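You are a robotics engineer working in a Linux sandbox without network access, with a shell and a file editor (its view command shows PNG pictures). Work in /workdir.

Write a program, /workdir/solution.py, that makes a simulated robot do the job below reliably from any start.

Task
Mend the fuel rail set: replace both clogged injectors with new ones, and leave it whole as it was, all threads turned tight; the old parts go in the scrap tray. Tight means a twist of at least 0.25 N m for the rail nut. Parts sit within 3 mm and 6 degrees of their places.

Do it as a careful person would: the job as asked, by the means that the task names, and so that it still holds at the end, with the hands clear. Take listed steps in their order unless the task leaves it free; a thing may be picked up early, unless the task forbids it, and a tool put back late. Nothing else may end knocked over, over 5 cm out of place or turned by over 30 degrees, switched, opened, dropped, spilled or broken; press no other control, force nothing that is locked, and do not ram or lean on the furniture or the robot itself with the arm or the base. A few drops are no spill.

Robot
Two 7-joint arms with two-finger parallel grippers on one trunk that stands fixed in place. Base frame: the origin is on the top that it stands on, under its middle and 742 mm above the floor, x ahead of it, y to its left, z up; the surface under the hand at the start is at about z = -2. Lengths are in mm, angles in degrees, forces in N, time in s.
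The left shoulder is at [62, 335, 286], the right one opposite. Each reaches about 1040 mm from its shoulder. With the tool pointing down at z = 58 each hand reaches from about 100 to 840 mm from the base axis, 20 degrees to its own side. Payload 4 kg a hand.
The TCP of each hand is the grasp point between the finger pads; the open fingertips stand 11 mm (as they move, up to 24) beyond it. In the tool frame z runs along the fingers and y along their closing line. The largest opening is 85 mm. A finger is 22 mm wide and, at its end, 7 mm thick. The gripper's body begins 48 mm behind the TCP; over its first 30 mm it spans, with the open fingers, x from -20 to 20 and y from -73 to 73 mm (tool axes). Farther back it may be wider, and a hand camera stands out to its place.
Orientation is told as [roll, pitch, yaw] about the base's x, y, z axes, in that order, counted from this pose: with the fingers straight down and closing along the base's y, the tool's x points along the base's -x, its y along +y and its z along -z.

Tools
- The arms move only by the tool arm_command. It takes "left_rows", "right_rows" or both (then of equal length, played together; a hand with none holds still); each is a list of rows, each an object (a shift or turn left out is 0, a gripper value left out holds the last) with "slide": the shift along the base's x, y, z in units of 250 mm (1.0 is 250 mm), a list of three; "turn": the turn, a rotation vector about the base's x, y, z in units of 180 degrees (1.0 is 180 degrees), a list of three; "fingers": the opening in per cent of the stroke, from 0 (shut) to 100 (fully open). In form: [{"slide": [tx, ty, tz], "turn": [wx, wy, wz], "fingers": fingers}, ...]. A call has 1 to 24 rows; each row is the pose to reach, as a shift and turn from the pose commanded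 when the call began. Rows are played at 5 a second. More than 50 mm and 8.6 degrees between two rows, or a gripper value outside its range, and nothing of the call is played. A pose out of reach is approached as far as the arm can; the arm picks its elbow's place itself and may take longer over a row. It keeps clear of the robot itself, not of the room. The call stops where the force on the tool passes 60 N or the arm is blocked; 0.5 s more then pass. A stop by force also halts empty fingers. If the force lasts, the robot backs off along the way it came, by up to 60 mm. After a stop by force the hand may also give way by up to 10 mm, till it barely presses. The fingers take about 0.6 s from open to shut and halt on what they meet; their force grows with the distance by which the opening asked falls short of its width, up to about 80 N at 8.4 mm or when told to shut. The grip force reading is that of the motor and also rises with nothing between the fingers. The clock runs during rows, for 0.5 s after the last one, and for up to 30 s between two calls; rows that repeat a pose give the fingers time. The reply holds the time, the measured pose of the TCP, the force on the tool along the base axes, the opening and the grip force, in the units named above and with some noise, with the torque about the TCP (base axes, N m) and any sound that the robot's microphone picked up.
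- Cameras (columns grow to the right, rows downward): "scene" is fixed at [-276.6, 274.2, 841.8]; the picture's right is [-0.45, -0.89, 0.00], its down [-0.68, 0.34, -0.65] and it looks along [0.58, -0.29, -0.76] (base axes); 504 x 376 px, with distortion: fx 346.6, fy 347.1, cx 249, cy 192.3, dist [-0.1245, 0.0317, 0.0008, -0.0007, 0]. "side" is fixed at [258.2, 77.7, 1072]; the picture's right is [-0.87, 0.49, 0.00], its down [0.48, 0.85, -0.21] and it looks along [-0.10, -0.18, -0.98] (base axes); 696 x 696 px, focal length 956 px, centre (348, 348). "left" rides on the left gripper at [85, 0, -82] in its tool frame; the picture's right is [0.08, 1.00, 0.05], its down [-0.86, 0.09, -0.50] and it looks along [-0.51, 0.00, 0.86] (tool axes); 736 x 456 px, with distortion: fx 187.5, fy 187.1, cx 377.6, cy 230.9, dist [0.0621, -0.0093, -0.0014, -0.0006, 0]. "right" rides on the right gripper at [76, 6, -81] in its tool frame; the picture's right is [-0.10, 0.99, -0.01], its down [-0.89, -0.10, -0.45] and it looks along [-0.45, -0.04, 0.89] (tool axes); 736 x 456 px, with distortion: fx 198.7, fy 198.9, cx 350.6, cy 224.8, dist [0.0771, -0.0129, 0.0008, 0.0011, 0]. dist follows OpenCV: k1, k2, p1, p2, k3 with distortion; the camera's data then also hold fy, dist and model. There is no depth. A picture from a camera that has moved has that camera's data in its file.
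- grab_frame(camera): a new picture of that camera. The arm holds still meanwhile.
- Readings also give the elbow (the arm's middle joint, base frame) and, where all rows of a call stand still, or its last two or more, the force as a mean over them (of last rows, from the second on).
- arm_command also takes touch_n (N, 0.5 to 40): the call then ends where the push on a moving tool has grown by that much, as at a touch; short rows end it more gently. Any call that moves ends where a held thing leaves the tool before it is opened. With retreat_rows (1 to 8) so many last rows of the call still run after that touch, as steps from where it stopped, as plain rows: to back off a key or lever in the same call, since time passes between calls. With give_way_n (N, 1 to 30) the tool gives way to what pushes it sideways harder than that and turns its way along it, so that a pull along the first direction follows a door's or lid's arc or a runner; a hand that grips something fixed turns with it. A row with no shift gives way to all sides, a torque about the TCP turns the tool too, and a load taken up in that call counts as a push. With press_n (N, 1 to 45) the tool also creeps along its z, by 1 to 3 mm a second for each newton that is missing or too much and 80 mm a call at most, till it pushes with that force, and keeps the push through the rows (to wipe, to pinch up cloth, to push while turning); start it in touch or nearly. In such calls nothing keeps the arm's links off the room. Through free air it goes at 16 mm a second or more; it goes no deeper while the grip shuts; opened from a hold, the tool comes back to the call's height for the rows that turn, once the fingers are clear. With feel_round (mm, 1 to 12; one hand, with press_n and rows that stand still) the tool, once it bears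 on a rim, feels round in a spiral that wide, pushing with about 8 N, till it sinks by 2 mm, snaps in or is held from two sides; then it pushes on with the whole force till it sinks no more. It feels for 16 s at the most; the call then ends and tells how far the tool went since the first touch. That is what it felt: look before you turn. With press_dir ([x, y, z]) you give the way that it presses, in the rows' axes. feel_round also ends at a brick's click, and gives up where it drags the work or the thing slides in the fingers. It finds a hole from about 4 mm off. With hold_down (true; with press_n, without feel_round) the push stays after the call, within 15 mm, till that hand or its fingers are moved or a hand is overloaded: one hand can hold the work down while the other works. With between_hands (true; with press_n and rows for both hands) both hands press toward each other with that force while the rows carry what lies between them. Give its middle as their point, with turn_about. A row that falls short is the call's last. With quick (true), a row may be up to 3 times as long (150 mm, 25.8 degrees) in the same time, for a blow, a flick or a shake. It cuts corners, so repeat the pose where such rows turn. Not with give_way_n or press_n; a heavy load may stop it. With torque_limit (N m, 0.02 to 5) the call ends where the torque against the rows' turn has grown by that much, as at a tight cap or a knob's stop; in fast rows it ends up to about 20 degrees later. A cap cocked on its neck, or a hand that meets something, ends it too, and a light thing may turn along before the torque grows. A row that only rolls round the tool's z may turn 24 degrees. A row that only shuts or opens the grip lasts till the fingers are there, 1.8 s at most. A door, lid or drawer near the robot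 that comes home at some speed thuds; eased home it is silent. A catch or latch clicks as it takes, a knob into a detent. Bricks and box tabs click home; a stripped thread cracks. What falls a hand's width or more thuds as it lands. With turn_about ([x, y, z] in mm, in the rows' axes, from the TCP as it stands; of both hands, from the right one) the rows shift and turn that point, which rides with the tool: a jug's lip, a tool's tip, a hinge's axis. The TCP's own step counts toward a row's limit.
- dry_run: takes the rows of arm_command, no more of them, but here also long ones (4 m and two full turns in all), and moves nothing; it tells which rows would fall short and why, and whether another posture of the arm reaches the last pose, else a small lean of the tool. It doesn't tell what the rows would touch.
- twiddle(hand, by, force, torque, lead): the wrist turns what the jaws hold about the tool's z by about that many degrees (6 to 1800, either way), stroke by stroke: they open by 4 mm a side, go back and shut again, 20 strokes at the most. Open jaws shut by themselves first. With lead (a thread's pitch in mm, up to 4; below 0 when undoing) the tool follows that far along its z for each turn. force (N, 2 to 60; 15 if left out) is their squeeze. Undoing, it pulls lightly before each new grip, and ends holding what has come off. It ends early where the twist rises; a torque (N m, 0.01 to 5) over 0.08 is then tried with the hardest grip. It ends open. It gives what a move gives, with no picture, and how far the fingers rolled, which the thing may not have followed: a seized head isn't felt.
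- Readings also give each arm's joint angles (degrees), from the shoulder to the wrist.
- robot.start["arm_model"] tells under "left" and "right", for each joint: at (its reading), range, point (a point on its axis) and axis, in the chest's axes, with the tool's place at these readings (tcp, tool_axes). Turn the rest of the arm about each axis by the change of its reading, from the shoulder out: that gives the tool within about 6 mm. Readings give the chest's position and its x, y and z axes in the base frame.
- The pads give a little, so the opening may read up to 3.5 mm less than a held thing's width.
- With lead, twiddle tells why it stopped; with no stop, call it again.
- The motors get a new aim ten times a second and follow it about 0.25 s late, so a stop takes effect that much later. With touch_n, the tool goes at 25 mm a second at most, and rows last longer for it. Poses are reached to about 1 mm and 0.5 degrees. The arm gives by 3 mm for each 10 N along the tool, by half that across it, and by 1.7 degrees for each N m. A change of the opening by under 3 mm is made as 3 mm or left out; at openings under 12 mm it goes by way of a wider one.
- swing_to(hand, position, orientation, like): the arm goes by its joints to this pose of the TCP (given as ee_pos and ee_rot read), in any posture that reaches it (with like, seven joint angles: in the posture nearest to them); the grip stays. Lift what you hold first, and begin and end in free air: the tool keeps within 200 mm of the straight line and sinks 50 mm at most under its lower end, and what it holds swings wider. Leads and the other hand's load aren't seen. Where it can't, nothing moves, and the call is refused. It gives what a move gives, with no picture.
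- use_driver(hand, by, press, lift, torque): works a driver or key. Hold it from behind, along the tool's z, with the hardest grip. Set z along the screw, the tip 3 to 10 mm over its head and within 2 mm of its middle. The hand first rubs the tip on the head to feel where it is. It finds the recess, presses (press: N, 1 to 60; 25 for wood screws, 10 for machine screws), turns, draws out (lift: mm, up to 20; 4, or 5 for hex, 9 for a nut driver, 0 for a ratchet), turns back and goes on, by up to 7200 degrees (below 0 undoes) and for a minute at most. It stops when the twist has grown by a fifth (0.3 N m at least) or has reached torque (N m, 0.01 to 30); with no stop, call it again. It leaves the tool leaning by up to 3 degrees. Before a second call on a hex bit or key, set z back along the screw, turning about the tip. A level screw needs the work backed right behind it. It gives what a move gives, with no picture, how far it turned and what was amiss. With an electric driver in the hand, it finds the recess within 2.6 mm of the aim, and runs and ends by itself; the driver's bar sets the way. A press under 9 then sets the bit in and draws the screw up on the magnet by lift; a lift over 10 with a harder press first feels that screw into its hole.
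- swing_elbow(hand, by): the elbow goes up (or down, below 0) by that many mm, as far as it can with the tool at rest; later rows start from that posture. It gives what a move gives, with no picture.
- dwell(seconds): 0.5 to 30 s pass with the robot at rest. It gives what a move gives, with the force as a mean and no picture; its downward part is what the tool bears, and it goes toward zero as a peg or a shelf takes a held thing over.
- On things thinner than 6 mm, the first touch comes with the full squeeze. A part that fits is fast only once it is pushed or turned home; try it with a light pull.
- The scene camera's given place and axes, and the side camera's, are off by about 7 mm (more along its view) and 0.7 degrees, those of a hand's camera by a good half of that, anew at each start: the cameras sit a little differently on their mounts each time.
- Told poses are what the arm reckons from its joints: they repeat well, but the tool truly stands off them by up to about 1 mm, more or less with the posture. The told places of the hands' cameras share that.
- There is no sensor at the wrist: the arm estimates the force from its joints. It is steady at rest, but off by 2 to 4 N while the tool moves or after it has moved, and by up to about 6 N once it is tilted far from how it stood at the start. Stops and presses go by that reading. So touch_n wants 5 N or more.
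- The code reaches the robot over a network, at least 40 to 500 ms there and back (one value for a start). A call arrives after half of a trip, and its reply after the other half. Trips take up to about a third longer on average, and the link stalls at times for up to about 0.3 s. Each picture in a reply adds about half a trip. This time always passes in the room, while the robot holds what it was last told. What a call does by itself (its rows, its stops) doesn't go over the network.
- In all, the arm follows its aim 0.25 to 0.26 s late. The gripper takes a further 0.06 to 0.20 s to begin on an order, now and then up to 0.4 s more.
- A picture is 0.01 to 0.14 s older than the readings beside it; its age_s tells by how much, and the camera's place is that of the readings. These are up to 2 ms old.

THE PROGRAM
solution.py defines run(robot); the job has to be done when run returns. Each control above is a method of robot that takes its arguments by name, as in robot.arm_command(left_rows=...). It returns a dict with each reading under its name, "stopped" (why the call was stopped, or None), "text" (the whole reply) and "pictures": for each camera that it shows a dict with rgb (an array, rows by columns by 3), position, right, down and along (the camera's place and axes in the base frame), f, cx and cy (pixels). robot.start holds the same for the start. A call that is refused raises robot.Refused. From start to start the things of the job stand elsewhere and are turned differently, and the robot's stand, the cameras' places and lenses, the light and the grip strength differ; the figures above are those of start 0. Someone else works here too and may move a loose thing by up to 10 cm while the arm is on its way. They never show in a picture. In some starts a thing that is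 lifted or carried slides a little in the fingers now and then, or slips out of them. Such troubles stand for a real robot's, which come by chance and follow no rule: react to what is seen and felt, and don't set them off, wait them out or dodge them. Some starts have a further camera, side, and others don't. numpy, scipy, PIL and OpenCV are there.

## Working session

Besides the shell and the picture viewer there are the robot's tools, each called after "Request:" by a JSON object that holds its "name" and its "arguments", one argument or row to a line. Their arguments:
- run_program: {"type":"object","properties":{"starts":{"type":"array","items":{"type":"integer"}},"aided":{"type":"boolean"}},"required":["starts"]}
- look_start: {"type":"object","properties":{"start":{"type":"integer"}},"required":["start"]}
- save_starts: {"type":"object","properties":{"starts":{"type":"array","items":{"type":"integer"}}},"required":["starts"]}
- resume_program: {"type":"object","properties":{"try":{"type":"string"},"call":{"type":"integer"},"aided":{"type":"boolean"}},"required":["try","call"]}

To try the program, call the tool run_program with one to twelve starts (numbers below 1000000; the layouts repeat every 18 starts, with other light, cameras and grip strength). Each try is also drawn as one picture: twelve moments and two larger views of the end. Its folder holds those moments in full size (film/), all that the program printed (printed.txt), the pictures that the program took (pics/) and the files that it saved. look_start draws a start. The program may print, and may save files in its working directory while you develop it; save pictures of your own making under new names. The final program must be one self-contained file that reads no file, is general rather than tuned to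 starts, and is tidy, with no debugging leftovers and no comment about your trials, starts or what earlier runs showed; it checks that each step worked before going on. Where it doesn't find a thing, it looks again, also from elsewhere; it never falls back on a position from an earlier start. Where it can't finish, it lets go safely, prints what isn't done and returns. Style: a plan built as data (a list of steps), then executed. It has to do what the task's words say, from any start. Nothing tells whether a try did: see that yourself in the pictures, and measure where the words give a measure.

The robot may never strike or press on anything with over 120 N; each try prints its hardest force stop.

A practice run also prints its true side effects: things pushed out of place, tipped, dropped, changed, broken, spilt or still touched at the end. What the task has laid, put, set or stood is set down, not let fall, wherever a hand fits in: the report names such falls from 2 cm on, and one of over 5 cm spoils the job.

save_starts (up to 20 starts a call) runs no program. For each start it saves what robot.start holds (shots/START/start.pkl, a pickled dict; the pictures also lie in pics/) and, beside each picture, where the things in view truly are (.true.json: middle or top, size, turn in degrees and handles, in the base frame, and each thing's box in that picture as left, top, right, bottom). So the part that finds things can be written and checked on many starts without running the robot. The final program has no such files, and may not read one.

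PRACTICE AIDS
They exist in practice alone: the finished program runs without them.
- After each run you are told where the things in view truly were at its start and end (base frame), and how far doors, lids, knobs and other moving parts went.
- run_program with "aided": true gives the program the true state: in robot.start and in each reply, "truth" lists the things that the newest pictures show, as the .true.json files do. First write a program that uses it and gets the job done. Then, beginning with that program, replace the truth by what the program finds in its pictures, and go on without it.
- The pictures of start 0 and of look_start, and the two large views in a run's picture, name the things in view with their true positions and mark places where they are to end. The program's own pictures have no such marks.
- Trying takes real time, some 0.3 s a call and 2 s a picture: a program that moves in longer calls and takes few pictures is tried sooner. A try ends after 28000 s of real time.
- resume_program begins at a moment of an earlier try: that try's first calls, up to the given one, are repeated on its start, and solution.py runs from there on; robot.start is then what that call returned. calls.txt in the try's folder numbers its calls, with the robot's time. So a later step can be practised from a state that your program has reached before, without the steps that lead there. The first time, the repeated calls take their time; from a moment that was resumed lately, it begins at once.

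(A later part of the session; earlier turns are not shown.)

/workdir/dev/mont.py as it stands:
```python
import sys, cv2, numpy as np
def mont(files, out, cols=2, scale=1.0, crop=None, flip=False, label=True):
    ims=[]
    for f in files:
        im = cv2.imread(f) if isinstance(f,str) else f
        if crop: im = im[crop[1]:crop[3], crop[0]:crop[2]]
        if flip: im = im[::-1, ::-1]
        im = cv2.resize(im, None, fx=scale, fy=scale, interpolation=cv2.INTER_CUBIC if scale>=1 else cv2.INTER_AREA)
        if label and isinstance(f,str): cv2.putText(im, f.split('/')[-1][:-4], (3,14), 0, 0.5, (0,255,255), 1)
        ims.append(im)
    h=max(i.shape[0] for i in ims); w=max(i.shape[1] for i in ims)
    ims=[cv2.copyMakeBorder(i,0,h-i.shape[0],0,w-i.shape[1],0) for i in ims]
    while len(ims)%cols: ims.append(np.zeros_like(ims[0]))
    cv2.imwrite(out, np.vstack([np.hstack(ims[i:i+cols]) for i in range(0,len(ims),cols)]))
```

```bash
cd /workdir/dev; cat src/h_worker.py
```

```text
# ---------------------------------------------------------------- looking, taking and putting down

SURVEY = [((280, 130, 380), 75), ((260, 130, 380), -165), ((280, 480, 380), 90)]
WIDER_SURVEY = [((200, 60, 300), 170), ((420, 330, 400), 0), ((150, 560, 300), -10), ((330, 0, 420), 0)]
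UNSEEN_SPACE = [box((130, 900), (-450, 450), (-10, 160)), box((380, 900), (-450, 450), (-10, 310))]
CLOSE_LOOKS, FAR_LOOKS = (75, 120, 170, 230), (210, 270, 330)
MEETING_PLACES = np.array([(280, 0, 290), (330, 0, 380), (230, 0, 330), (400, 0, 450),
                           (150, 0, 330), (170, 0, 270), (160, 70, 310), (160, -70, 310)], float)
PLAY = 12.0
DETOUR = 5.0
GIVING_HAND = Solid(gripper_parts(20 + PLAY) + WRIST_PARTS)


def cheapest(options, room_of, least, ample=15.0):
    """The choice with the lowest cost among pairs (cost, choice), where a lack of room adds to the cost."""
    lowest, best = np.inf, None
    for cost, choice in sorted(options, key=lambda option: option[0]):
        if cost >= lowest:
            break
        room = room_of(choice)
        cost += 4 * max(0.0, (ample - room) / (ample - least)) ** 2
        if room >= least and cost < lowest:
            lowest, best = cost, choice
    if best is None:
        raise NoRoom("there is no pose with room enough")
    return best


def taking_facings(thing, taker, grip):
    """The costs of the facings with which a hand can take a thing out of the other one's grip, and bring it home."""
    return {facing: cost + strain(taker.side, thing.top_grasp(facing, thing.home).tool)
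            for facing, cost in thing.facings.items()
            if GIVING_HAND.clearance(thing.top_grasp(facing, grip).tool(hand_points(OPEN / 2)), 12) >= 12}


class Worker:
    """Both hands at the bench."""

    def __init__(self, robot):
        readings = dict(robot.start)
        self.hands = [Hand(robot, name, readings) for name in ("left", "right")]
        self.overviews = {hand: [(robot.start["pictures"][hand.name], self.robot_parts(hand))] for hand in self.hands}
        self.bench, self.tried = None, []
        self.troubles = Trouble, robot.Refused, ValueError

    def other(self, hand):
        return self.hands[hand is self.hands[0]]

    def holder_of(self, thing):
        return next((hand for hand in self.hands if hand.held is thing), None)

    def surroundings(self, *leave_out):
        held = [hand.held for hand in self.hands]
        return STAND_PARTS + (self.bench.parts([*held, *leave_out]) if self.bench else UNSEEN_SPACE)

    def travel(self, hand, goal, gap=None):
        table = box((-300, 1200), (-1200, 1200), (-99, self.bench.table if self.bench else 0))
        obstacles = Solid(self.surroundings() + self.other(hand).parts() + [table])
        hand.travel(goal, obstacles, gap, self.bench and self.bench.hazard)
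        if hand.is_wound_up() and not hand.held:
            hand.travel(hand.rest, obstacles)
            hand.unwind()
            hand.travel(goal, obstacles)

    def send_to_rest(self, hand):
        if not hand.is_at(hand.rest, 10):
            self.travel(hand, hand.rest)

    def go(self, hand, goal, gap=None):
        """Brings a hand to a pose, with the other one out of the way."""
        self.send_to_rest(self.other(hand))
        self.travel(hand, goal, gap)

    def choose(self, options, leave_out=(), least=2.0, ample=15.0):
        """The best of options (cost, hand, tool poses, opening, ...), less its cost. Those tried before cost more."""
        solids = {hand: Solid(self.surroundings(*leave_out) + self.other(hand).parts(self.other(hand).rest))
                  for hand in self.hands}
        gauge = functools.cache(lambda hand, gap: hand.gauge(solids[hand], gap))

        def cost_of(cost, hand, poses):
            tried = sum(user is hand and norm(pose.at - poses[0].at) < 10 and abs(pose.axes - poses[0].axes).max() < 0.2
                        for user, pose in self.tried)
            return cost + max(strain(hand.side, pose) for pose in poses) + tried

        def room_of(choice):
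            hand, poses, gap = choice[:3]
            points = hand_points(round(gap))
            lowest = min((pose(points)[:, 2] + 20 * (points[:, 2] > -20)).min() for pose in poses)
            return min(map(gauge(hand, gap), poses)) if lowest > self.bench.table + 10 else -np.inf

        choice = cheapest([(cost_of(*option[:3]), option[1:]) for option in options], room_of, least, ample)
        self.tried.append((choice[0], choice[1][0]))
        return choice

    def robot_parts(self, hand):
        """What a hand's camera may see of the arms and their loads."""
        return hand.arm_parts() + hand.pose.place(hand.load) + self.other(hand).parts()

    def look(self, hand, thing=None):
        """A view without the robot and, if a thing is looked for, without what could be taken for it."""
        view = hand.look().without(self.robot_parts(hand) + (self.bench.lookalikes(thing) if thing else STAND_PARTS))
        if thing:
            view.empty = view.without(self.surroundings(thing)).clear
        return view

    def survey(self, spots):
        """Takes overviews from these spots, sets the cameras right, and returns the views of all overviews so far."""
        views = []
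        for hand, overviews in self.overviews.items():
            for place, facing in spots:
                self.go(hand, from_above(np.multiply(place, (1, hand.side, 1)), facing * hand.side), OPEN)
                overviews.append((hand.take_picture(), self.robot_parts(hand)))
            hand.calibrate([picture for picture, _ in overviews])
            views += [hand.look(picture).without(parts + STAND_PARTS) for picture, parts in overviews]
        return views

    def look_at(self, place, distances, hands, thing=None, count=2):
        """Views of a place from different sides."""
        views, blockers = [], Solid(self.surroundings(thing))
        poses = [(distance / 100 + norm(tilt) / 25, from_above(place, facing).turned(tilt).backed(distance))
                 for facing in range(0, 360, 30) for distance in distances
                 for tilt in [ORIGIN] + [25 * turn(Z * way) @ X for way in range(0, 360, 90)]]
        for _ in range(count):
            options = []
            for hand, (cost, pose) in itertools.product(hands, poses):
                eye = pose(hand.mount.at)
                if all(angle_between(eye - place, view.camera.at - place) > 28 for view in views):
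                    cost += 3 * (blockers.clearance(np.linspace(place + 12 * Z, eye, 30)) < 2)
                    cost += hand.reach_to(place) / 600 + norm(hand.aim.way_to(pose)[1]) / 500
                    options.append((cost, hand, [pose], hand.gap if hand.held else OPEN))
            hand, (pose,), gap = self.choose(options, least=10, ample=45)
            self.go(hand, pose, gap)
            views.append(self.look(hand, thing))
            hands = [hand]
        return views

    def locate(self, thing):
        """Finds a thing anew, round its last known place or else all over the table, and returns views that show it."""
        table = self.bench.table
        below = np.array([*thing.middle()[:2], table + 12])
        spots = sorted(box((160, 440), (-450, -150, 150, 450), below[2:]), key=lambda spot: norm(spot - below))
        looks = [(thing.middle(), CLOSE_LOOKS)] * (not thing.lost) + [(spot, FAR_LOOKS) for spot in (below, *spots)]
        for place, distances in looks:
            with contextlib.suppress(NoRoom):
                for _ in range(3):
                    views = self.look_at(place, distances, self.hands, thing)
                    pose, match = thing.find(views, place, distances[0] + 50, table)
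                    if match < FAINT_MATCH:
                        break
                    if match > GOOD_MATCH and distances == CLOSE_LOOKS and norm(thing.middle(pose) - place) < 35:
                        thing.seen_at(pose)
                        return views
                    place, distances = thing.middle(pose), CLOSE_LOOKS
        raise Trouble(f"the {thing.name} is nowhere to be seen")

    def close_on(self, hand, thing, grasp):
        """Goes the last way to a grasp and shuts the fingers."""
        hand.settle(grasp.tool.backed(20))
        if hand.feel(grasp.tool.at - hand.aim.at):
            if norm(hand.pose.at - grasp.tool.at) > 4:
                raise Trouble(f"the fingers met something on their way to the {thing.name}")
            hand.settle(hand.pose.backed(1.5))
        hand.set_gap(0)
        if not -3.5 < hand.gap - grasp.width < 8:
            raise Trouble(f"the fingers did not shut on the {thing.name}")

    def lift(self, hand, thing, grasp, distance=30):
        """Draws a gripped thing straight up."""
        hand.take(thing, grasp)
        if thing.mounted:
            thing.mounted, thing.taker, thing.home = False, hand, thing.home or hand.pose @ hand.grip
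        goal = hand.aim.moved(distance * Z)
        hand.shift(distance * Z, 2)
        if not hand.is_at(goal, 5):
            hand.shift((hand.pose.at - hand.aim.at) * Z)
            thing.mounted = norm(hand.leave().pose.at - thing.home.at) < 10
            raise Trouble(f"the {thing.name} does not come up")

    def pick_up(self, thing, cost_of=lambda hand, hold, grip: 0.0):
        """Takes a loose thing by the best grasp, with cost_of added, and returns the hand."""
        views = self.locate(thing)

        def choose(keep=None):
            options = []
            for hand, grasp in itertools.product(self.hands, thing.grasps(self.bench.table)):
                poses = [grasp.tool.backed(distance) for distance in (0, 20, 40)]
                cost = grasp.cost + cost_of(hand, grasp.hold, grasp.tool.inverse() @ thing.pose)
                is_there = hand is keep and hand.is_at(poses[-1], 10)
                options.append((cost - is_there, hand, poses, grasp.width + PLAY, grasp))
            return self.choose(options, [thing], least=-1, ample=8)

        hand, poses, gap, grasp = choose()
        self.go(hand, poses[-1], gap)
        views.append(self.look(hand, thing))
        pose, match = thing.fit(views, thing.pose)
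        if min(match, thing.fit(views[-1:], pose)[1]) < FAINT_MATCH:
            raise Trouble(f"the {thing.name} is no longer where it was")
        thing.seen_at(pose)
        self.tried.pop()
        hand, poses, gap, grasp = choose(hand)
        if not hand.is_at(poses[-1], 10) or abs(hand.gap - gap) > 3:
            self.go(hand, poses[-1], gap)
        self.close_on(hand, thing, grasp)
        self.lift(hand, thing, grasp)
        return hand

    def fetch(self, thing):
        """Gets a thing into a hand that holds it by its top and can bring it home, and returns that hand."""
        def cost_of(hand, hold, grip):
            if hold == "top":
                costs = [strain(hand.side, home @ grip.inverse()) + (thing.taker is self.other(hand))
                         for home in thing.homes()]
            else:
                costs = taking_facings(thing, self.other(hand), grip).values() if hold == "side" else []
            return min([DETOUR, *costs])

        for _ in range(6):
            hand = self.holder_of(thing) or self.pick_up(thing, cost_of)
            if cost_of(hand, hand.grasp.hold, hand.grip) >= DETOUR:
                self.park(hand, [thing.taker] if thing.taker else self.hands)
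            elif hand.grasp.hold == "side":
                return self.hand_over(hand, self.other(hand))
            else:
                return hand
        raise Trouble(f"no hand can bring the {thing.name} to its place")

    def let_go(self, hand):
        """Opens the fingers and draws back."""
        if hand.held:
            hand.leave()
        hand.set_gap(min(hand.gap + PLAY, OPEN))
        hand.move(hand.aim.backed(35), 12)

    def park(self, hand, reachers):
        """Sets the held thing down, best where these hands can reach it and after a short way over bare table."""
        thing, options = hand.held, []
        tool = Pose(ORIGIN, tilted(hand.aim.axes, 180) if hand.grasp.laying is None else hand.grasp.laying)
        tool = tool.moved(-thing.middle(tool @ hand.grip) * (1, 1, 0) - tool(np.vstack(hand.load))[:, 2].min() * Z)
        next_grasp = min(replace(thing, pose=tool @ hand.grip).grasps(0), key=lambda grasp: grasp.cost)
        tools = [tool, next_grasp.tool] if next_grasp.hold == "awkward" else [tool]
        footprint, room_at = wireframe([tool(np.vstack(hand.load))], 30), self.bench.free_room([thing])
        for place in box(range(120, 640, 25), range(-575, 576, 25), (self.bench.table,)):
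            if room_at(place[None]) > 35 and 250 < hand.reach_to(place) < 700:
                way = norm(place - hand.aim.at) * (1 + 2 * np.mean(room_at(np.linspace(hand.aim.at, place)) < 5))
                missed = sum(not 250 < user.reach_to(place) < 660 for user in reachers)
                for yaw in range(0, 360, 15 if thing is self.bench.rail else 45):
                    room = room_at(upright(place, yaw)(footprint)).min()
                    if room > 15:
                        cost = (way + abs(wrap(yaw))) / 400 + max(0, 3 - room / 20) ** 2 + 2 * DETOUR * missed
                        options.append((cost, hand, [upright(place, yaw) @ tool for tool in tools], hand.gap + PLAY))
        tool = self.choose(options, least=10, ample=40)[1][0]
        self.go(hand, tool.moved(22 * Z))
        hand.check_grip()
        if not hand.feel((self.bench.table - 20 - hand.aim(hand_points(round(hand.gap)))[:, 2].min()) * Z):
            raise Trouble(f"the {thing.name} did not come down on the table")
        self.let_go(hand)

    def lower_home(self, hand, above, slack, offsets, force=TOUCH):
        """Lowers the held thing to within slack of its home's height; where it lands higher, tries beside."""
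        thing, options = hand.held, []
        for home in thing.homes():
            tool = hand.tool_for_load(home).moved((above + 10) * Z)
            options.append((abs(joints_for(hand.side, tool)[6]) / 200, hand, [tool], hand.gap + PLAY, home))
        _, (hover,), _, home = self.choose(options, least=-3, ample=3)
        self.go(hand, hover)
        for dx, dy, yaw in offsets:
            if not hand.check_grip():
                raise Trouble(f"the {thing.name} has turned in the fingers")
            tool = hand.tool_for_load(home)
            hand.settle(tool.nudged((dx, dy, 0, 0, 0, yaw)).moved(above * Z))
            hand.feel(-(above + 8) * Z, force)
            if hand.pose.at[2] < tool.at[2] + slack:
                return
            hand.shift((tool.at[2] + above - hand.pose.at[2]) * Z)
        raise Trouble(f"the {thing.name} does not go into its place")

    def meeting_poses(self, giver, taker):
        """Where one hand holds out its thing, where the other takes it by its top, and with which facing."""
        thing, options, places = giver.held, [], zip(MEETING_PLACES, self.bench.hazard(MEETING_PLACES))
        facings = taking_facings(thing, taker, giver.grip)
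        facings = {facing: cost for facing, cost in facings.items() if cost < min(facings.values()) + 1}
        for (place, hazard), toward, rise, roll in itertools.product(places, (70, 90, 110, 130), (15, 35, 55, 75),
                                                                     range(0, 360, 20)):
            axis = turn(Z * toward * taker.side) @ turn(Y * -rise) @ X
            pose = Pose(place, axes_from(axis, Z) @ turn(Z * roll))
            giving = giver.tool_for_load(pose)
            cost = strain(giver.side, giving) + hazard / 2
            if cost < 4:
                for facing, extra in facings.items():
                    taking = thing.top_grasp(facing, pose).tool
                    options.append((cost + extra + strain(taker.side, taking), (giving, taking, facing)))
        room = {hand: hand.gauge(Solid(self.surroundings()), OPEN / 2) for hand in self.hands}
        return cheapest(options, lambda choice: min(room[giver](choice[0]), room[taker](choice[1])), 25, 50)

    def hand_over(self, giver, taker):
        """Passes a thing that is held by its side to a hand that takes it by its top."""
        thing = giver.held
        giving, taking, facing = self.meeting_poses(giver, taker)
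        self.go(giver, giving)
        self.travel(taker, taking.backed(30), thing.top_width + 2 * PLAY)
        views, expected = [self.look_between(hand) for hand in (taker, giver)], giver.pose @ giver.grip
        fits = [thing.fit(views, expected.moved(4 * way)) for way in (ORIGIN, X, -X, Y, -Y, Z, -Z)]
        thing.pose, match = max(fits, key=lambda fit: fit[1])
        if match < FAINT_MATCH - 0.1:
            self.park(giver, self.hands)
            raise Trouble(f"the {thing.name} did not lie in the hand as expected")
        giver.grip, grasp = giver.pose.inverse() @ thing.pose, thing.top_grasp(facing)
        self.close_on(taker, thing, grasp)
        taker.take(thing, grasp)
        self.let_go(giver)
        views = [self.look_between(hand) for hand in (taker, giver)]
        taker.know_grip(thing.fit_in_hand([view.seen_from(taker.pose) for view in views], taker.grip), views[0])
        return taker

    def look_between(self, hand):
        other = self.other(hand)
        return hand.look().without(other.pose.place(gripper_parts(other.gap)))

    def draw_back(self):
        """Takes the hands away from whatever they were at. An empty one lets go first; a load is to be gripped anew."""
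        for hand in sorted(self.hands, key=lambda hand: bool(hand.held)):
            if not hand.is_at(hand.rest, 10):
                if hand.held:
                    hand.grasp.hold, hand.grasp.laying = "awkward", None
                else:
                    hand.set_gap(min(hand.gap + PLAY / 2, OPEN))
                hand.shift(30 * (Z if hand.held else -hand.aim.axes[:, 2]), 6)
```

```bash
cd /workdir/dev; cat src/e_hands.py; cat src/b_robot_model.py
```

```text
# ---------------------------------------------------------------- the hands

FREE_ROOM = 25.0
TOUCH = 10.0
GIVE = 0.3
BOWS = 0, -35, 35, -70, 70, -110, 110, -160, 160


def true_camera_shift(view):
    """How far a hand camera truly is off its told place, found from where it sees the open fingers.

    The view is given in the tool frame, and so is the shift.
    """
    h, t = OPEN / 2, fingertip(OPEN)
    edges = [(np.multiply(a, (1, side, 1)), np.multiply(b, (1, side, 1)), side) for side in (-1, 1)
             for a, b in (((-11, h, t - 30), (-11, h, t - 4)), ((-6.5, h, t), (7.5, h, t)))]
    points = np.vstack([np.linspace(a, b, 10) for a, b, _ in edges])
    along = np.repeat([unit(b - a) * side for a, b, side in edges], 10, axis=0)
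    normals = unit(view.project(points + along) - view.project(points))[:, ::-1] * (1, -1)
    across = np.arange(-14, 14.1, 0.7)
    shifts = box(across, across, np.arange(-14, 14.1, 2)) @ axes_from(view.camera.at, Y).T
    pixels, light = view.project(points - shifts[:, None]), np.log(view.tint("light") + 20)
    contrast = np.clip(sample(light, pixels + normals) - sample(light, pixels - normals), -0.6, 0.6).mean(1)
    shift = shifts[contrast.argmax()]
    for _ in range(3):
        seen = find_edges(view, "dark", view.project(points - shift), normals, 2)[0]
        shift = least_squares(lambda d: ((view.project(points - d) - seen) * normals).sum(1), shift,
                              loss="soft_l1", f_scale=0.3).x
    return shift


class Hand:
    """One arm with its gripper and camera. `readings` is shared by both hands."""

    def __init__(self, robot, name, readings):
        self.robot, self.name, self.readings = robot, name, readings
        self.side = 1 if name == "left" else -1
        self.shoulder = SHOULDER * (1, self.side, 1)
        self.rest = from_above((370, 540 * self.side, 380), 60 * self.side)
        self.aim = self.pose
        self.mount = self.pose.inverse() @ camera_of(robot.start["pictures"][name])
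        self.correction = upright(ORIGIN)
        self.held, self.grasp, self.held_gap, self.snapped = None, None, 0.0, False
        self.grip = self.first_grip = self.grip_bias = None
        self.random = np.random.default_rng(0)

    def read(self, what):
        return np.array(self.readings[f"{self.name}_{what}"], float)

    @property
    def pose(self):
        rotation = Rotation.from_euler("xyz", self.read("ee_rot"), degrees=True)
        return Pose(self.read("ee_pos"), rotation.as_matrix() @ DOWN)

    @property
    def gap(self):
        return float(self.read("finger_gap"))

    @property
    def push(self):
        """The force with which the tool pushes down; below 0 it pulls."""
        return self.read("contact_force")[2]

    @property
    def load(self):
        """The parts of what is held, in the tool frame."""
        return self.held.parts(self.grip) if self.held else []

    def reach_to(self, point):
        return norm((point - self.shoulder)[:2])

    def heard(self, sound):
        return any(line.startswith("heard") and sound in line for line in self.readings["text"].splitlines())

    def arm_parts(self, tool=None):
        """The arm's links as they stand, or as they would with the tool at a pose."""
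        elbow = elbow_for(self.side, tool) if tool else self.read("elbow")
        return [rod(self.shoulder, elbow, 62), rod(elbow, (tool or self.pose).backed(HAND_LENGTH).at, 55)]

    def parts(self, tool=None):
        return self.arm_parts(tool) + (tool or self.pose).place(gripper_parts(self.gap) + WRIST_PARTS + self.load)

    def gauge(self, obstacles, gap=None):
        """A function that tells how much room the arm and its load would have with the tool at a pose."""
        points = hand_points(round(gap or self.gap))
        points = np.vstack([points, wireframe(self.load, 15)]) if self.held else points

        def room(tool):
            forearm = np.linspace(elbow_for(self.side, tool), tool.backed(HAND_LENGTH).at, 8)
            return obstacles.clearance(tool(points), obstacles.clearance(forearm, 105) - 50)

        return room

    def take_picture(self):
        return self.robot.grab_frame(camera=self.name)["pictures"][self.name]

    def calibrate(self, pictures):
        """Sets the camera's place right by pictures from several poses, in whose mean only the fingers stay sharp."""
        mean = dict(pictures[0], rgb=np.mean([picture["rgb"] for picture in pictures], axis=0))
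        self.correction = upright(true_camera_shift(View(mean, self.mount)) @ self.mount.axes)

    def look(self, picture=None):
        """The view of a picture from its camera, or else of a new one."""
        picture = picture or self.take_picture()
        view = View(picture, camera_of(picture) @ self.correction)
        return view.without((camera_of(picture) @ self.mount.inverse()).place(gripper_parts(self.gap)))

    def take(self, thing, grasp):
        """Notes that the fingers have shut on a thing, which brings it to their middle."""
        self.held, self.grasp, self.held_gap = thing, grasp, self.gap
        self.grip = (grasp.tool.inverse() @ thing.pose).moved(grasp.tool.local(self.pose.at) * (-1, 0, -1))
        if grasp.hold == "top":
            self.know_grip(self.grip, self.look())

    def see_grip(self, view):
        return self.held.fit_in_hand([view.seen_from(self.pose)], self.first_grip)

    def know_grip(self, grip, view):
        """Takes a measure of the grip, and notes by how much the hand's own view is off it."""
        self.grip = self.first_grip = grip
        self.grip_bias = self.see_grip(view).inverse() @ grip

    def check_grip(self):
        """Looks how far a thing held by its top has slid in the fingers, and tells whether it is still held so."""
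        if abs(self.gap - self.held_gap) > 2.5:
            self.grasp.hold = "awkward"
        if self.grasp.hold == "top":
            self.grip = self.see_grip(self.look()) @ self.grip_bias
        return self.grasp.hold == "top"

    def tool_for_load(self, pose):
        """The tool pose that brings the held thing to a pose."""
        return pose @ self.grip.inverse()

    def leave(self):
        """Notes that the held thing stays where it is now."""
        thing, self.held = self.held, None
        thing.pose = self.pose @ self.grip
        return thing

    def rows(self, poses):
        """The rows for poses, with turns that run on smoothly past half a revolution."""
        rows, last = [], ORIGIN
        for shift, vector in map(self.aim.way_to, poses):
            last = min(vector, vector - 360 * unit(vector), key=lambda v: norm(v - last))
            rows.append({"slide": (shift / 250).tolist(), "turn": (last / 180).tolist()})
        return rows

    def note(self, reply, aim=None):
        """Takes in the reply to a call that moved this arm."""
        self.readings.update(reply)
        self.aim = self.pose if aim is None or reply["stopped"] else aim
        self.snapped = self.heard("snap") or self.snapped and not self.heard("pop")
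        if self.held and (self.gap < self.held_gap / 2 or "left the tool" in reply["text"]):
            thing = self.leave()
            thing.lost = True
            raise Trouble(f"the {thing.name} slipped out of the {self.name} hand")

    def command(self, rows, **options):
        """Plays rows and tells whether they were stopped."""
        aim = self.aim.moved(np.multiply(rows[-1].get("slide", ORIGIN), 250))
        aim = aim.turned(np.multiply(rows[-1].get("turn", ORIGIN), 180))
        self.note(self.robot.arm_command(**{f"{self.name}_rows": rows}, **options), aim)
        if "out of reach" in self.readings["text"]:
            self.aim = self.pose
            raise Trouble(f"the {self.name} arm cannot reach its place")
        return bool(self.readings["stopped"])

    def set_gap(self, gap):
        self.command([{"fingers": float(np.clip(gap / 85 * 100, 0, 100))}])

    def is_at(self, pose, slack):
        shift, vector = self.pose.way_to(pose)
        return norm(shift) < slack and norm(vector) < slack * 0.6

    def follow(self, poses):
        """Goes through poses in free air and comes to rest at the last."""
        poses = [*poses, poses[-1]]
        for first in range(0, len(poses), 24):
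            if self.command(self.rows(poses[first:first + 24])):
                raise Trouble(f"the {self.name} arm was stopped on its way")
        if not self.is_at(poses[-1], 2.0):
            self.command([{}, {}])
        if not self.is_at(poses[-1], 8.0):
            raise Trouble(f"the {self.name} arm did not get to its place")

    def line(self, goal, step, start=None):
        start = start or self.aim
        shift, vector = start.way_to(goal)
        count = int(max(norm(shift) / step, norm(vector) / 8)) + 1
        return [start.moved(shift * k / count).turned(vector * k / count) for k in range(1, count + 1)]

    def move(self, goal, step=30):
        self.follow(self.line(goal, step))

    def settle(self, goal):
        """Goes to a pose and corrects what the readings show to be left over."""
        for slack in (0.4, 0.8, 1.0):
            if self.is_at(goal, slack):
                break
            self.aim = self.pose
            self.move(goal)

    def shift(self, vector, step=30, **options):
        """Shifts the aim, in touch with things or not, and tells whether that was stopped."""
        return self.command(self.rows(self.line(self.aim.moved(vector), step)), **options)

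    def feel(self, vector, force=TOUCH):
        """Shifts slowly and tells whether that ended at a touch. A touch counts once it is felt twice."""
        end, way, first_touch = self.aim.at + vector, unit(vector), None
        while self.shift(vector, max(2.0, norm(vector) / 23), touch_n=force):
            vector = way * ((end - self.aim.at) @ way)
            if vector @ way < GIVE * force + 1 or first_touch is not None and norm(self.aim.at - first_touch) < 1:
                return True
            first_touch = self.aim.at
        return False

    def press(self, force):
        """Pushes down until a snap is heard or the force is reached, and eases off."""
        for _ in range(18):
            if self.snapped or self.push >= force or self.shift(-np.clip((force - self.push) / 10, 0.7, 2) * Z):
                break
        self.shift(max(self.push, 0) * GIVE * Z)

    def is_held_down(self):
        """Tells by a light pull whether what the fingers grip is fast."""
        height = self.pose.at[2]
        self.shift(4 * Z)
        rise = self.pose.at[2] - height
        self.shift(-4 * Z)
        return rise < 2.5

    def roll(self, angle, rise=0.0, step=11, **options):
        """Turns the upright tool about the vertical, and tells whether that was stopped."""
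        count = int(abs(angle) / step) + 1
        axis = -self.aim.axes[:, 2]
        return self.command([{"turn": (axis * angle * k / count / 180).tolist(),
                              "slide": [0, 0, rise * k / count / 250]}
                             for k in range(1, count + 1)], **options)

    def meets_twist(self, torque):
        """Tightens what the fingers grip a little further, and tells whether it resists with this torque."""
        self.note(self.robot.twiddle(hand=self.name, by=30, force=60, torque=torque))
        return "torque asked" in str(self.readings["stopped"])

    def can_bend_to(self, pose):
        joints = joints_for(self.side, pose)
        return all(JOINTS_POSSIBLE[k, 0] <= joints[k] <= JOINTS_POSSIBLE[k, 1] for k in (3, 5))

    def raised(self, pose, height):
        """The pose lifted toward a height, as far as the joints allow."""
        while pose.at[2] < height and self.can_bend_to(pose.moved(20 * Z)):
            pose = pose.moved(20 * Z)
        return pose

    def drawn_clear(self, pose, room):
        """The pose drawn back until it has room round it, as far as the joints allow."""
        best, most = pose, room(pose)
        for backed in map(pose.backed, range(15, 160, 15)):
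            if most >= FREE_ROOM or not self.can_bend_to(backed):
                break
            best, most = max((best, most), (backed, room(backed)), key=lambda pair: pair[1])
        return best

    def arc(self, first, last):
        """The tool poses by which the joints go straight from one posture to another."""
        postures = np.linspace(first, last, int(abs(last - first).max() / 3) + 2)
        fine = [tool_for(self.side, joints) for joints in postures]
        steps = [max(norm(shift) / 40, norm(vector) / 7) for shift, vector in map(Pose.way_to, fine, fine[1:])]
        even_steps = np.linspace(0, sum(steps), int(sum(steps) + 1.99))
        shares = np.interp(even_steps, np.cumsum([0] + steps), np.linspace(0, 1, len(fine)))
        return [tool_for(self.side, first + (last - first) * share) for share in shares[1:]]

    def bowed(self, poses, bow):
        """The way on from the first of these poses to the last, with its middle bent aside by so much."""
        aside = bow * turn(Z * heading(poses[-1].at - poses[0].at)) @ Y
        shares = 1 - np.linspace(-1, 1, len(poses)) ** 4
        poses = [pose.moved(share * aside) for pose, share in zip(poses, shares)]
        return [pose for start, goal in zip(poses, poses[1:]) for pose in self.line(goal, 45, start)]

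    def search(self, first, last, is_free):
        """A free route between postures, from trees of short moves grown at both ends; None if they do not meet."""
        def nearest(tree, joints):
            return min(tree, key=lambda path: norm((path[-1] - joints) * JOINT_LEVERS))

        trees = [[first]], [[last]]
        for count in range(1200):
            target = self.random.uniform(*JOINTS_POSSIBLE.T)
            path = nearest(trees[count % 2], target)
            way = target - path[-1]
            path = path + [path[-1] + way * min(1, self.random.uniform(4, 25) / norm(way * JOINT_LEVERS))]
            if is_free(self.arc(*path[-2:])):
                trees[count % 2].append(path)
                rest = nearest(trees[1 - count % 2], path[-1])
                if is_free(self.arc(path[-1], rest[-1])):
                    path, route = (rest + path[::-1] if count % 2 else path + rest[::-1]), []
                    while len(path) > 1:
                        far = next((k for k in range(len(path) - 1, 1, -1) if is_free(self.arc(path[0], path[k]))), 1)
                        route, path = route + self.arc(path[0], path[far]), path[far:]
                    return route
        return None

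    def routes(self, start, goal, room, hazard):
        """Free routes between two poses: those that rise, cross and sink, the safest for a load first; then others."""
        def is_free(route):
            return all(-120 < pose.at[0] < 720 and abs(pose.at[1]) < 660 and room(pose) >= needed
                       for pose in route[1::2] + route[::2])

        def risk(route):
            return hazard(np.array([self.held.middle(pose @ self.grip) for pose in route])).sum() if self.held else 0

        needed, simple = min(FREE_ROOM, room(start), room(goal)) - 3, []
        for height in (0, 120, 180, 240, 320, 420):
            up, down = self.raised(start, height), self.raised(goal, height)
            arc = [up] + self.arc(joints_for(self.side, up), joints_for(self.side, down))
            for bow in BOWS if self.held else BOWS[:1]:
                crossing = self.bowed(arc, bow)
                if not bow or all(map(self.can_bend_to, crossing)):
                    simple.append(self.line(up, 40, start) + crossing + self.line(goal, 30, down))
        yield from filter(is_free, sorted(simple, key=risk))
        for needed in (needed, needed, min(needed, 12)):
            route = self.search(joints_for(self.side, start), joints_for(self.side, goal), is_free)
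            if route:
                yield route

    def can_follow(self, poses):
        some = poses[::-(len(poses) // 24 + 1)][::-1]
        try:
            return "every row is in reach" in self.robot.dry_run(**{f"{self.name}_rows": self.rows(some)})["text"]
        except self.robot.Refused:
            return False

    def ease_posture(self):
        """Rolls the wrist back from beyond half a turn and brings the elbow up, which is where routes expect them."""
        wrist = self.read("joint angles")[6]
        if abs(wrist - joints_for(self.side, self.pose)[6]) > 260:
            self.roll(0.3 * wrist * self.side)
        for _ in range(3):
            if norm(self.read("elbow") - elbow_for(self.side, self.pose)) > 130:
                self.note(self.robot.swing_elbow(hand=self.name, by=400))

    def is_wound_up(self):
        joints = self.read("joint angles")
        return abs(joints[0]) > 160 or abs(joints - joints_for(self.side, self.pose)).max() > 120

    def unwind(self):
        """From rest, goes by the joints to the posture that routes expect there."""
        angles = Rotation.from_matrix(self.rest.axes @ DOWN).as_euler("xyz", degrees=True)
        with contextlib.suppress(self.robot.Refused):
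            self.note(self.robot.swing_to(hand=self.name, position=self.rest.at.tolist(), orientation=angles.tolist(),
                                          like=joints_for(self.side, self.rest).tolist()))

    def travel(self, goal, obstacles, gap=None, hazard=None):
        """Goes to a pose, clear of the obstacles, and arrives with this opening."""
        room, present_room = self.gauge(obstacles, gap), self.gauge(obstacles)
        if room(goal) < -3:
            raise NoRoom(f"there is no room for the {self.name} hand at its place")
        way_out = self.drawn_clear(self.aim, lambda pose: min(room(pose), present_room(pose)))
        if way_out is not self.aim:
            self.move(way_out)
        if gap and abs(gap - self.gap) > 2:
            self.set_gap(gap)
        self.ease_posture()
        way_in, self.aim = self.drawn_clear(goal, room), self.pose
        for route in self.routes(self.aim, way_in, room, hazard):
            route += self.line(goal, 25, way_in)
            if self.can_follow(route):
                self.follow(route)
                self.ease_posture()
                return
        raise NoRoom(f"the {self.name} arm finds no way to its place")
# ---------------------------------------------------------------- the robot's shape

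OPEN = 85.3
SHOULDER = np.array([60.0, 330.0, 285.6])
UPPER_ARM, FOREARM, HAND_LENGTH = 420.8, 314.4, 309.5
JOINTS_EASY = np.array([(-120, 120), (-60, 90), (-1, 1), (25, 134), (-100, 100), (28, 100), (-110, 110)])
JOINTS_POSSIBLE = np.array([(-165, 165), (-110, 120), (-2, 2), (10, 142), (-150, 150), (12, 113), (-150, 150)])
JOINT_LEVERS = np.array([1, 1, 0, 0.8, 0.5, 0.6, 0.25])
WRIST_PARTS = [lathe((-135, 40), (-350, 50), sides=12), box((30, 74), (-47, 47), (-170, -133)),
               box((30, 115), (-24, 24), (-128, -68))]
STAND_PARTS = ([lathe((-15, 60), (135, 60)), box((-115, 0), (-36, 36), (85, 135)),
                rod((-20, 0, 100), (-100, 0, 750), 32)]
               + [part + SHOULDER * (1, side, 0) for side in (-1, 1)
                  for part in (box((-52, 52), (-52, 52), (-15, 6)), lathe((0, 48), (200, 48), (250, 58), (335, 58)))])


def fingertip(gap):
    """How far the fingertips stand beyond the TCP at this opening."""
    return np.sqrt(57.15 ** 2 - (gap / 2 - 5.4) ** 2) - 32.3


def gripper_parts(gap):
    """The gripper as convex parts in the tool frame."""
    h, t = gap / 2, fingertip(gap)
    knuckle = box((-13.5, 13.5), (h + 21, h + 31), (t - 55, t - 46))
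    hinge = box((-19.5, 19.5), (h + 1, h + 13), (t - 50, t - 39))
    finger = [box((-11, 11), (h, h + 7), (t - 38, t)),
              box((-7.5, 7.5), (h + 6, h + 14), (t - 42, t - 5)),
              np.vstack([knuckle, hinge * (0.7, 1, 1)]),
              np.vstack([knuckle, box((-13.5, 13.5), (50, 63 + h / 8), (-68 - h / 2, -60 - h / 2))]),
              np.vstack([hinge, box((-19.5, 19.5), (7, 19), (-83, -72))])]
    return finger + [part * (1, -1, 1) for part in finger] + [lathe((-56, 30), (-73, 40), (-135, 40), sides=12)]


@functools.lru_cache(maxsize=None)
def hand_points(gap):
    """Points all over the gripper, its camera and the wrist, in the tool frame."""
    return np.vstack([wireframe(gripper_parts(gap), 12), wireframe(WRIST_PARTS, 30)])


def joints_for(side, tool):
    """The joint angles that give a tool pose with the elbow up (side: 1 left, -1 right)."""
    wrist = tool.backed(HAND_LENGTH).at - SHOULDER * (1, side, 1)
    bend = np.arccos(np.clip((wrist @ wrist - UPPER_ARM ** 2 - FOREARM ** 2) / (2 * UPPER_ARM * FOREARM), -1, 1))
    lean = np.arctan2(norm(wrist[:2]), wrist[2])
    lean -= np.arctan2(FOREARM * np.sin(bend), UPPER_ARM + FOREARM * np.cos(bend))
    m = (turn(Z * heading(wrist)) @ turn(Y * np.degrees(lean + bend))).T @ tool.axes * (-1, -1, 1)
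    rest = [lean, 0, bend, side * np.arctan2(m[1, 2], m[0, 2]), np.arccos(np.clip(m[2, 2], -1, 1)),
            side * np.arctan2(m[2, 1], -m[2, 0])]
    return np.array([-side * heading(wrist), *np.degrees(rest)])


def tool_for(side, joints):
    """The inverse of joints_for."""
    upper = turn(Z * -side * joints[0]) @ turn(Y * joints[1])
    fore = upper @ turn(Y * joints[3])
    axes = fore @ turn(Z * side * joints[4]) @ turn(Y * joints[5]) @ turn(Z * (side * joints[6] + 180))
    wrist = SHOULDER * (1, side, 1) + UPPER_ARM * upper[:, 2] + FOREARM * fore[:, 2]
    return Pose(wrist + HAND_LENGTH * axes[:, 2], axes)


def elbow_for(side, tool):
    joints = joints_for(side, tool)
    return SHOULDER * (1, side, 1) + turn(Z * -side * joints[0]) @ turn(Y * joints[1]) @ (UPPER_ARM * Z)


def strain(side, tool):
    """0 for an easy posture, 1 more for each joint that is close to its end, infinite out of reach."""
    shares = ((joints_for(side, tool)[:, None] - JOINTS_EASY) / (JOINTS_POSSIBLE - JOINTS_EASY)).max(1).clip(0)
    return np.inf if shares.max() > 1 else float(shares @ shares)
```

```bash
cd /workdir/dev; cat lib.py | head -120; cat lg.sh; cat dbg.py; ls ../runs/029_start99 | head -30; grep -n "STEP\|Trouble" ../runs/029_start99/log.txt | head -40
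```

```text
import glob as _g
for _f in sorted(_g.glob('/workdir/dev/src/[a-y]*.py')): exec(compile(open(_f).read(),_f,'exec'))
np.set_printoptions(precision=2,suppress=True,linewidth=200)
from mont import mont
def vzoom(view, at, size=80, px=400, up=(0,0,1), parts=(), covers=(), hulls=(), pts=(), gain=1.0, img=None):
    at=np.asarray(at,float); eye=view.camera.at; v=at-eye; D=norm(v); v=v/D
    r=unit(np.cross(v,up)); d=np.cross(v,r); g=(np.arange(px)-px/2+.5)/px*size
    uv=view.project(at+g[None,:,None]*r+g[:,None,None]*d).astype(np.float32)
    src=np.clip(view.rgb[...,::-1]*gain,0,255).astype(np.uint8) if img is None else img
    im=cv2.remap(src,uv[...,0],uv[...,1],cv2.INTER_CUBIC)
    def pp(P):
        c=(np.asarray(P,float)-eye)@np.array([r,d,v]).T; return c[:,:2]/np.maximum(c[:,2:],1)*D/size*px+px/2-.5
    if len(parts):
        w,n=outline(view,parts,covers)
        for p in pp(w@np.vstack(parts)): cv2.circle(im,tuple((p*16).astype(int)),12,(0,0,255),-1,cv2.LINE_AA,4)
    for h in hulls: cv2.polylines(im,[cv2.convexHull((pp(h)*16).astype(np.int32))],True,(0,255,255),1,cv2.LINE_AA,4)
    if len(pts):
        for p in pp(pts): cv2.circle(im,tuple((p*16).astype(int)),24,(255,0,255),-1,cv2.LINE_AA,4)
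    return im
def fixed(p): return View(p,camera_of(p))
import pickle
def loadview(f, corr=None):
    d=pickle.load(open(f,'rb')); p=dict(d['pic']); p['rgb']=cv2.imdecode(p['rgb'],1)
    v=View(p,camera_of(p)@(corr or Pose(*d['corr']))); v.mount=Pose(*d['mount']); v.tool=camera_of(p)@v.mount.inverse(); v=v.without([v.tool(x) for x in gripper_parts(d['gap'])])
    v.d=d; v.pic=p; v.tag=d['tag']; v.hand=d['hand']; v.gap=d['gap']; v.file=f
    return v
def views(run): return [loadview(f) for f in sorted(_g.glob(f'/workdir/runs/{run}/v*.pkl'))]
def rtruth(run): return pickle.load(open(f'/workdir/runs/{run}/truth.pkl','rb'))
def vortho(v,z=0,x=(-150,750),y=(-800,800),mm=3,img=None):
    P=np.stack(np.broadcast_arrays(np.arange(x[1],x[0],-mm)[:,None],np.arange(y[1],y[0],-mm)[None],z),-1).astype(float); uv=v.project(P).astype(np.float32)
    src=np.clip(v.rgb[...,::-1]*v.clear[...,None],0,255).astype(np.uint8) if img is None else img
    return cv2.remap(src,uv[...,0],uv[...,1],cv2.INTER_LINEAR)
def bgr(v): return np.clip(v.rgb[...,::-1],0,255).astype(np.uint8)
SURV=['015_start2']+['016_start%d'%i for i in (0,3,7,9,13,16)]

def armparts(v):
    out=[]
    for n in ('left','right'):
        h=Hand.__new__(Hand); h.name=n; h.side=1 if n=='left' else -1; h.shoulder=SHOULDER*(1,h.side,1); h.readings=v.d['readings']; h.held=None
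        out+=h.parts() if n!=v.hand else h.arm_parts()
    return out
def survey(r,tags=('start','rest','inner','front')): return [v.without(armparts(v)+STAND_PARTS) for v in views(r) if v.tag in tags]
def tfix(r):
    T=rtruth(r); N=sorted([np.array(t['centre']) for t in T if t['name']=='rail nut'],key=lambda p:-p[1]); s=norm((N[1]-N[0])[:2])/316
    rail=[t for t in T if t['name']=='fuel rail'][0]
    return upright([*((N[0]+N[1])/2)[:2],rail['centre'][2]-123*s],heading(N[1]-N[0])),s
def seatedparts(F,s): return [p for x in SEATS for p in (F@upright(np.array([x,0,SEAT_HEIGHT])*s)).place(INJECTOR_BODY,s)]
def flat(v,P,a,b,ra,rb,s,k=8,step=5,gain=1.3):
    A=np.arange(ra[0]*k,ra[1]*k)/k; B=np.arange(rb[1]*k,rb[0]*k,-1)/k
    uv=v.project(P(s*(A[None,:,None]*np.array(a)+B[:,None,None]*np.array(b)))).astype(np.float32)
    im=cv2.remap(np.clip(v.rgb[...,::-1]*gain,0,255).astype(np.uint8),uv[...,0],uv[...,1],cv2.INTER_CUBIC); g=im.copy()
    for i,x in enumerate(A):
        if x%step==0: cv2.line(g,(i,0),(i,len(B)),(0,255,255),1)
    for i,x in enumerate(B):
        if x%step==0: cv2.line(g,(0,i),(len(A),i),(0,255,255),1)
    im=cv2.addWeighted(im,.85,g,.15,0)
    for i,x in enumerate(A):
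        if x%(2*step)==0: cv2.putText(im,str(int(x)),(i+1,10),0,.35,(0,0,255))
    for i,x in enumerate(B):
        if x%(2*step)==0: cv2.putText(im,str(int(x)),(1,i-1),0,.35,(0,0,255))
    return im
def V(run,n): return loadview(f'/workdir/runs/{run}/v{n:03d}.pkl')
def meta(run): return [(int(f[-7:-4]),pickle.load(open(f,'rb'))) for f in sorted(_g.glob(f'/workdir/runs/{run}/v*.pkl'))]
def runs(p): return [f.split('/')[-1] for f in sorted(_g.glob(f'/workdir/runs/{p}_start*'))]
def sel(p,who='',tag=''): return [V(r,n) for r in runs(p) for n,d in meta(r) if who in d['who'] and tag in (d['tag'] or '')]
def held(v): return v.tool@Pose(*v.d['held'][v.hand][1])
def scale(v): return v.d['bench'][1]
def frame(v): return Pose(*v.d['bench'][0])
def label(im,v,t=''): cv2.putText(im,v.file.split('/')[-2].replace('_start',' s')+' '+v.file[-7:-4]+' '+t,(3,13),0,.45,(0,255,255)); return im
def near(v,p,kind=''): return min((t for t in v.d['truth'] if 'centre' in t and kind in t['name']),key=lambda t:norm(p-t['centre']),default=None)
def show(ims,cols): mont(ims,'/workdir/v/a.jpg',cols); print('shown',len(ims))
def bench_of(r):
    import os
    f='/tmp/bench_%s.pkl'%r
    if not os.path.exists(f): pickle.dump(Bench([v.without(armparts(v)+STAND_PARTS) for v in (V(r,n) for n in range(1,9))]),open(f,'wb'))
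    return pickle.load(open(f,'rb'))
def sync(b,d):
    b.frame=Pose(*d['bench'][0]); b.scale=d['bench'][1]
    for t,(_,p),l in zip(b.things,d['bench'][2],d.get('lost') or [0]*9): t.pose=Pose(*p); t.scale=b.scale; t.lost=l
def pairs(r,kind='nut'):
    M=meta(r); skip=False
    for (n,d),(m,e) in zip(M,M[1:]):
        if skip: skip=False; continue
        if kind in (d['tag'] or '') and 'look_at' in d['who'].split('<') and 'look_at' in e['who'].split('<') and e['truth']:
            skip=True; vs=[V(r,n),V(r,m)]; table=frame(vs[0]).at[2]
            class T: pass
            sg=[]
            for v in vs: t=T(); t.camera=v.tool; sg.append((t,v.tool.backed(-100).at))
            place=crossing(sg); far=norm(place-vs[0].tool.at)>200
            if angle_between(vs[0].tool.axes[:,2],vs[1].tool.axes[:,2])<5:
                t=vs[0].tool; place=t.at+t.axes[:,2]*(table+10-t.at[2])/t.axes[2,2]; far=norm(place-t.at)>200
            yield n,[v.without(armparts(v)) for v in vs],place,far,e
#!/bin/bash
# lg.sh run from to : compact log lines between call numbers
awk -v a=$2 -v b=$3 '{n=substr($2,2)+0} n>=a && n<=b' /workdir/runs/$1/log.txt | sed 's/  */ /g; s/\[ /[/g; s/ \]/]/g; s/cpu.*//; s/stopped: //; s/^ *[0-9.]* //' | ( [ -z "$Q" ] && sed 's/ q \[[^]]*\]//' || cat ) | cut -c1-${W:-170}

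# ---- dev instrumentation
import builtins as _b, pickle as _p, time as _t, sys as _s
np.set_printoptions(precision=2, suppress=True, linewidth=220)
_log = open('log.txt', 'w'); _S = dict(t=0, n=0, calls=0, truth=None)
def log(*a): _b.print('%6.1f #%d' % (_S['t'], _S['calls']), *a, file=_log, flush=True)
def print(*a): log('PRINT', *a); _b.print(*a)
def _who(k=2):
    f = _s._getframe(k); names = []
    while f and len(names) < 3:
        if not f.f_code.co_name.startswith(('_', '<')) and f.f_code.co_name not in ('command',): names.append(f.f_code.co_name)
        f = f.f_back
    return '<'.join(names)
def _rd(r): return {k: x for k, x in r.items() if k.startswith(('left_', 'right_'))}
class _Spy:
    def __init__(s, r): s.r = r; s.start = r.start; s.Refused = r.Refused; _S['truth'] = r.start.get('truth'); [p.update(readings=_rd(r.start)) for p in r.start['pictures'].values()]
    def __getattr__(s, n):
        def _f(**k):
            r = getattr(s.r, n)(**k); _S['calls'] += 1; _S['t'] = r.get('t', _S['t'])
            if n == 'grab_frame':
                _S['truth'] = r.get('truth'); r['pictures'][k['camera']]['readings'] = _rd(_S['w'].hands[0].readings); return r
            if n == 'dry_run':
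                if 'every row' not in r['text']: log('   dry', _who(), r['text'][:200].replace('\n', ' | '))
                return r
            for h in ('left', 'right'):
                if h + '_rows' in k or k.get('hand') == h:
                    extra = [l[:110] for l in r['text'].split('\n') if not l.startswith(('left_', 'right_', 'chest', 't:', 'left joints', 'right joints'))]
                    log('  ', h[0].upper(), _who(), np.array(r[h + '_ee_pos']), np.array(r[h + '_ee_rot']), 'g', r[h + '_finger_gap'], 'F', np.round(r[h + '_contact_force']).astype(int), 'T', r[h + '_wrist_torque'][2], 'q', np.round(r[h + '_joint angles']).astype(int), *extra)
            return r
        return _f
_view = Hand.look
def _pp(P): return P and (P.at, P.axes)
def _saving_view(self, picture=None):
    picture = picture or self.robot.grab_frame(camera=self.name)['pictures'][self.name]
    v = _view(self, picture); _S['n'] += 1; w = _S.get('w')
    d = dict(picture); d['rgb'] = cv2.imencode('.png', np.asarray(picture['rgb']))[1]
    _p.dump(dict(pic=d, hand=self.name, gap=self.gap, mount=_pp(self.mount), corr=_pp(self.correction), who=_who(), tag=_S.get('tag'), truth=_S['truth'], call=_S['calls'],
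                 held={h.name: (h.held.name, _pp(h.grip)) for h in (w.hands if w else []) if h.held}, bench=w and w.bench and (_pp(w.bench.frame), w.bench.scale, [(t.name, _pp(t.pose)) for t in w.bench.things]), lost=w and w.bench and [t.lost for t in w.bench.things],
                 readings=picture['readings']), open('v%03d.pkl' % _S['n'], 'wb'))
    log('   view', _S['n'], self.name, _who())
    return v
def look(self, picture=None): return _saving_view(self, picture)
Hand.look = look
def _cmp(thing, pose):
    if pose is None: return 'NONE'
    kind = thing.name.split()[-1]
    c = pose(np.array({'nut': (0, 0, 7.5), 'rail': (0, 0, 23), 'injector': (0, -5, 32)}[kind]) * thing.scale)
    T = [t for t in _S['truth'] or [] if t['name'].endswith(kind)]
    out = '%s yaw %.1f tilt %.1f' % (c.round(1), heading(pose.axes[:, 0]), angle_between(pose.axes[:, 2], Z))
    if T: t = min(T, key=lambda t: norm(c - t['centre'])); out += ' | err %s yaw %s tilt %s' % ((c - t['centre']).round(1), t['yaw'], t['tilt'])
    return out
def _watch(cls, name):
    f = getattr(cls, name)
    def _g(self, *a, **k):
        t = _t.process_time(); _S['deep'] = _S.get('deep', 0) + 1
        try: r = f(self, *a, **k)
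        finally: _S['deep'] -= 1
        if _S['deep']: return r
        if name == 'fit_in_hand':
            h = _s._getframe(1).f_locals.get('taker') or _s._getframe(1).f_locals.get('self')
            log('SEE', self.name, name, _cmp(self, h.pose @ r), 'grip', r.at.round(1), 'chg', *[x.round(1) for x in a[1].way_to(r)], 'cpu %.1f' % (_t.process_time() - t))
        else: log('SEE', self.name, name, 'match %.2f' % r[1], _cmp(self, r[0]), 'cpu %.1f' % (_t.process_time() - t))
        return r
    setattr(cls, name, _g)
for _c in Thing.__subclasses__(): _watch(_c, 'find'); _watch(_c, 'fit'); _watch(_c, 'fit_in_hand')
def _step(title, f):
    def _g(w, *a):
        _S['w'] = w; _S['tag'] = title; log('STEP', title); return f(w, *a)
    return _g
_las = look_at_seat
def look_at_seat(w, inj):
    _las(w, inj); log('SEE seat', _cmp(inj, inj.pose), 'home yaw %.1f' % heading(inj.home.axes[:, 0]))
_run = run
def run(robot):
    PLAN[:] = [(t, _step(t, f), *a) for t, f, *a in PLAN]
    try: _run(_Spy(robot))
    except Exception:
        import traceback; log('CRASH', traceback.format_exc()); _b.print('CRASH', traceback.format_exc()[-400:])
calls.txt
film
film.png
log.txt
pics
printed.txt
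solution.py
v001.pkl
v002.pkl
v003.pkl
v004.pkl
v005.pkl
v006.pkl
v007.pkl
v008.pkl
v009.pkl
v010.pkl
v011.pkl
v012.pkl
v013.pkl
v014.pkl
v015.pkl
v016.pkl
v017.pkl
v018.pkl
v019.pkl
v020.pkl
v021.pkl
v022.pkl
v023.pkl
1:   0.0 #0 STEP find the set, the tray and the new injectors
26:  67.7 #28 STEP take off the first rail nut
106: 266.9 #107 STEP take off the second rail nut
174: 426.7 #174 STEP take off the rail
195: 467.0 #195 STEP scrap the first clogged injector
209: 495.0 #209 PRINT Trouble in the step 'scrap the first clogged injector': the injector does not come up.
212: 498.5 #211 STEP scrap the first clogged injector
225: 516.8 #223 PRINT Trouble in the step 'scrap the first clogged injector': the injector does not come up.
228: 520.4 #225 STEP scrap the first clogged injector
241: 538.4 #237 PRINT Trouble in the step 'scrap the first clogged injector': the injector does not come up.
244: 541.2 #239 STEP scrap the first clogged injector
257: 559.7 #251 PRINT Trouble in the step 'scrap the first clogged injector': the injector does not come up.
260: 563.2 #253 STEP scrap the first clogged injector
272: 579.4 #264 PRINT Trouble in the step 'scrap the first clogged injector': the injector does not come up.
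275: 582.4 #266 STEP scrap the first clogged injector
288: 600.4 #278 PRINT Trouble in the step 'scrap the first clogged injector': the injector does not come up.
291: 603.3 #280 STEP scrap the first clogged injector
304: 625.5 #292 PRINT Trouble in the step 'scrap the first clogged injector': the injector does not come up.
307: 629.0 #294 STEP scrap the first clogged injector
319: 646.0 #305 PRINT Trouble in the step 'scrap the first clogged injector': the injector does not come up.
322: 649.8 #307 STEP bring the hands clear
```

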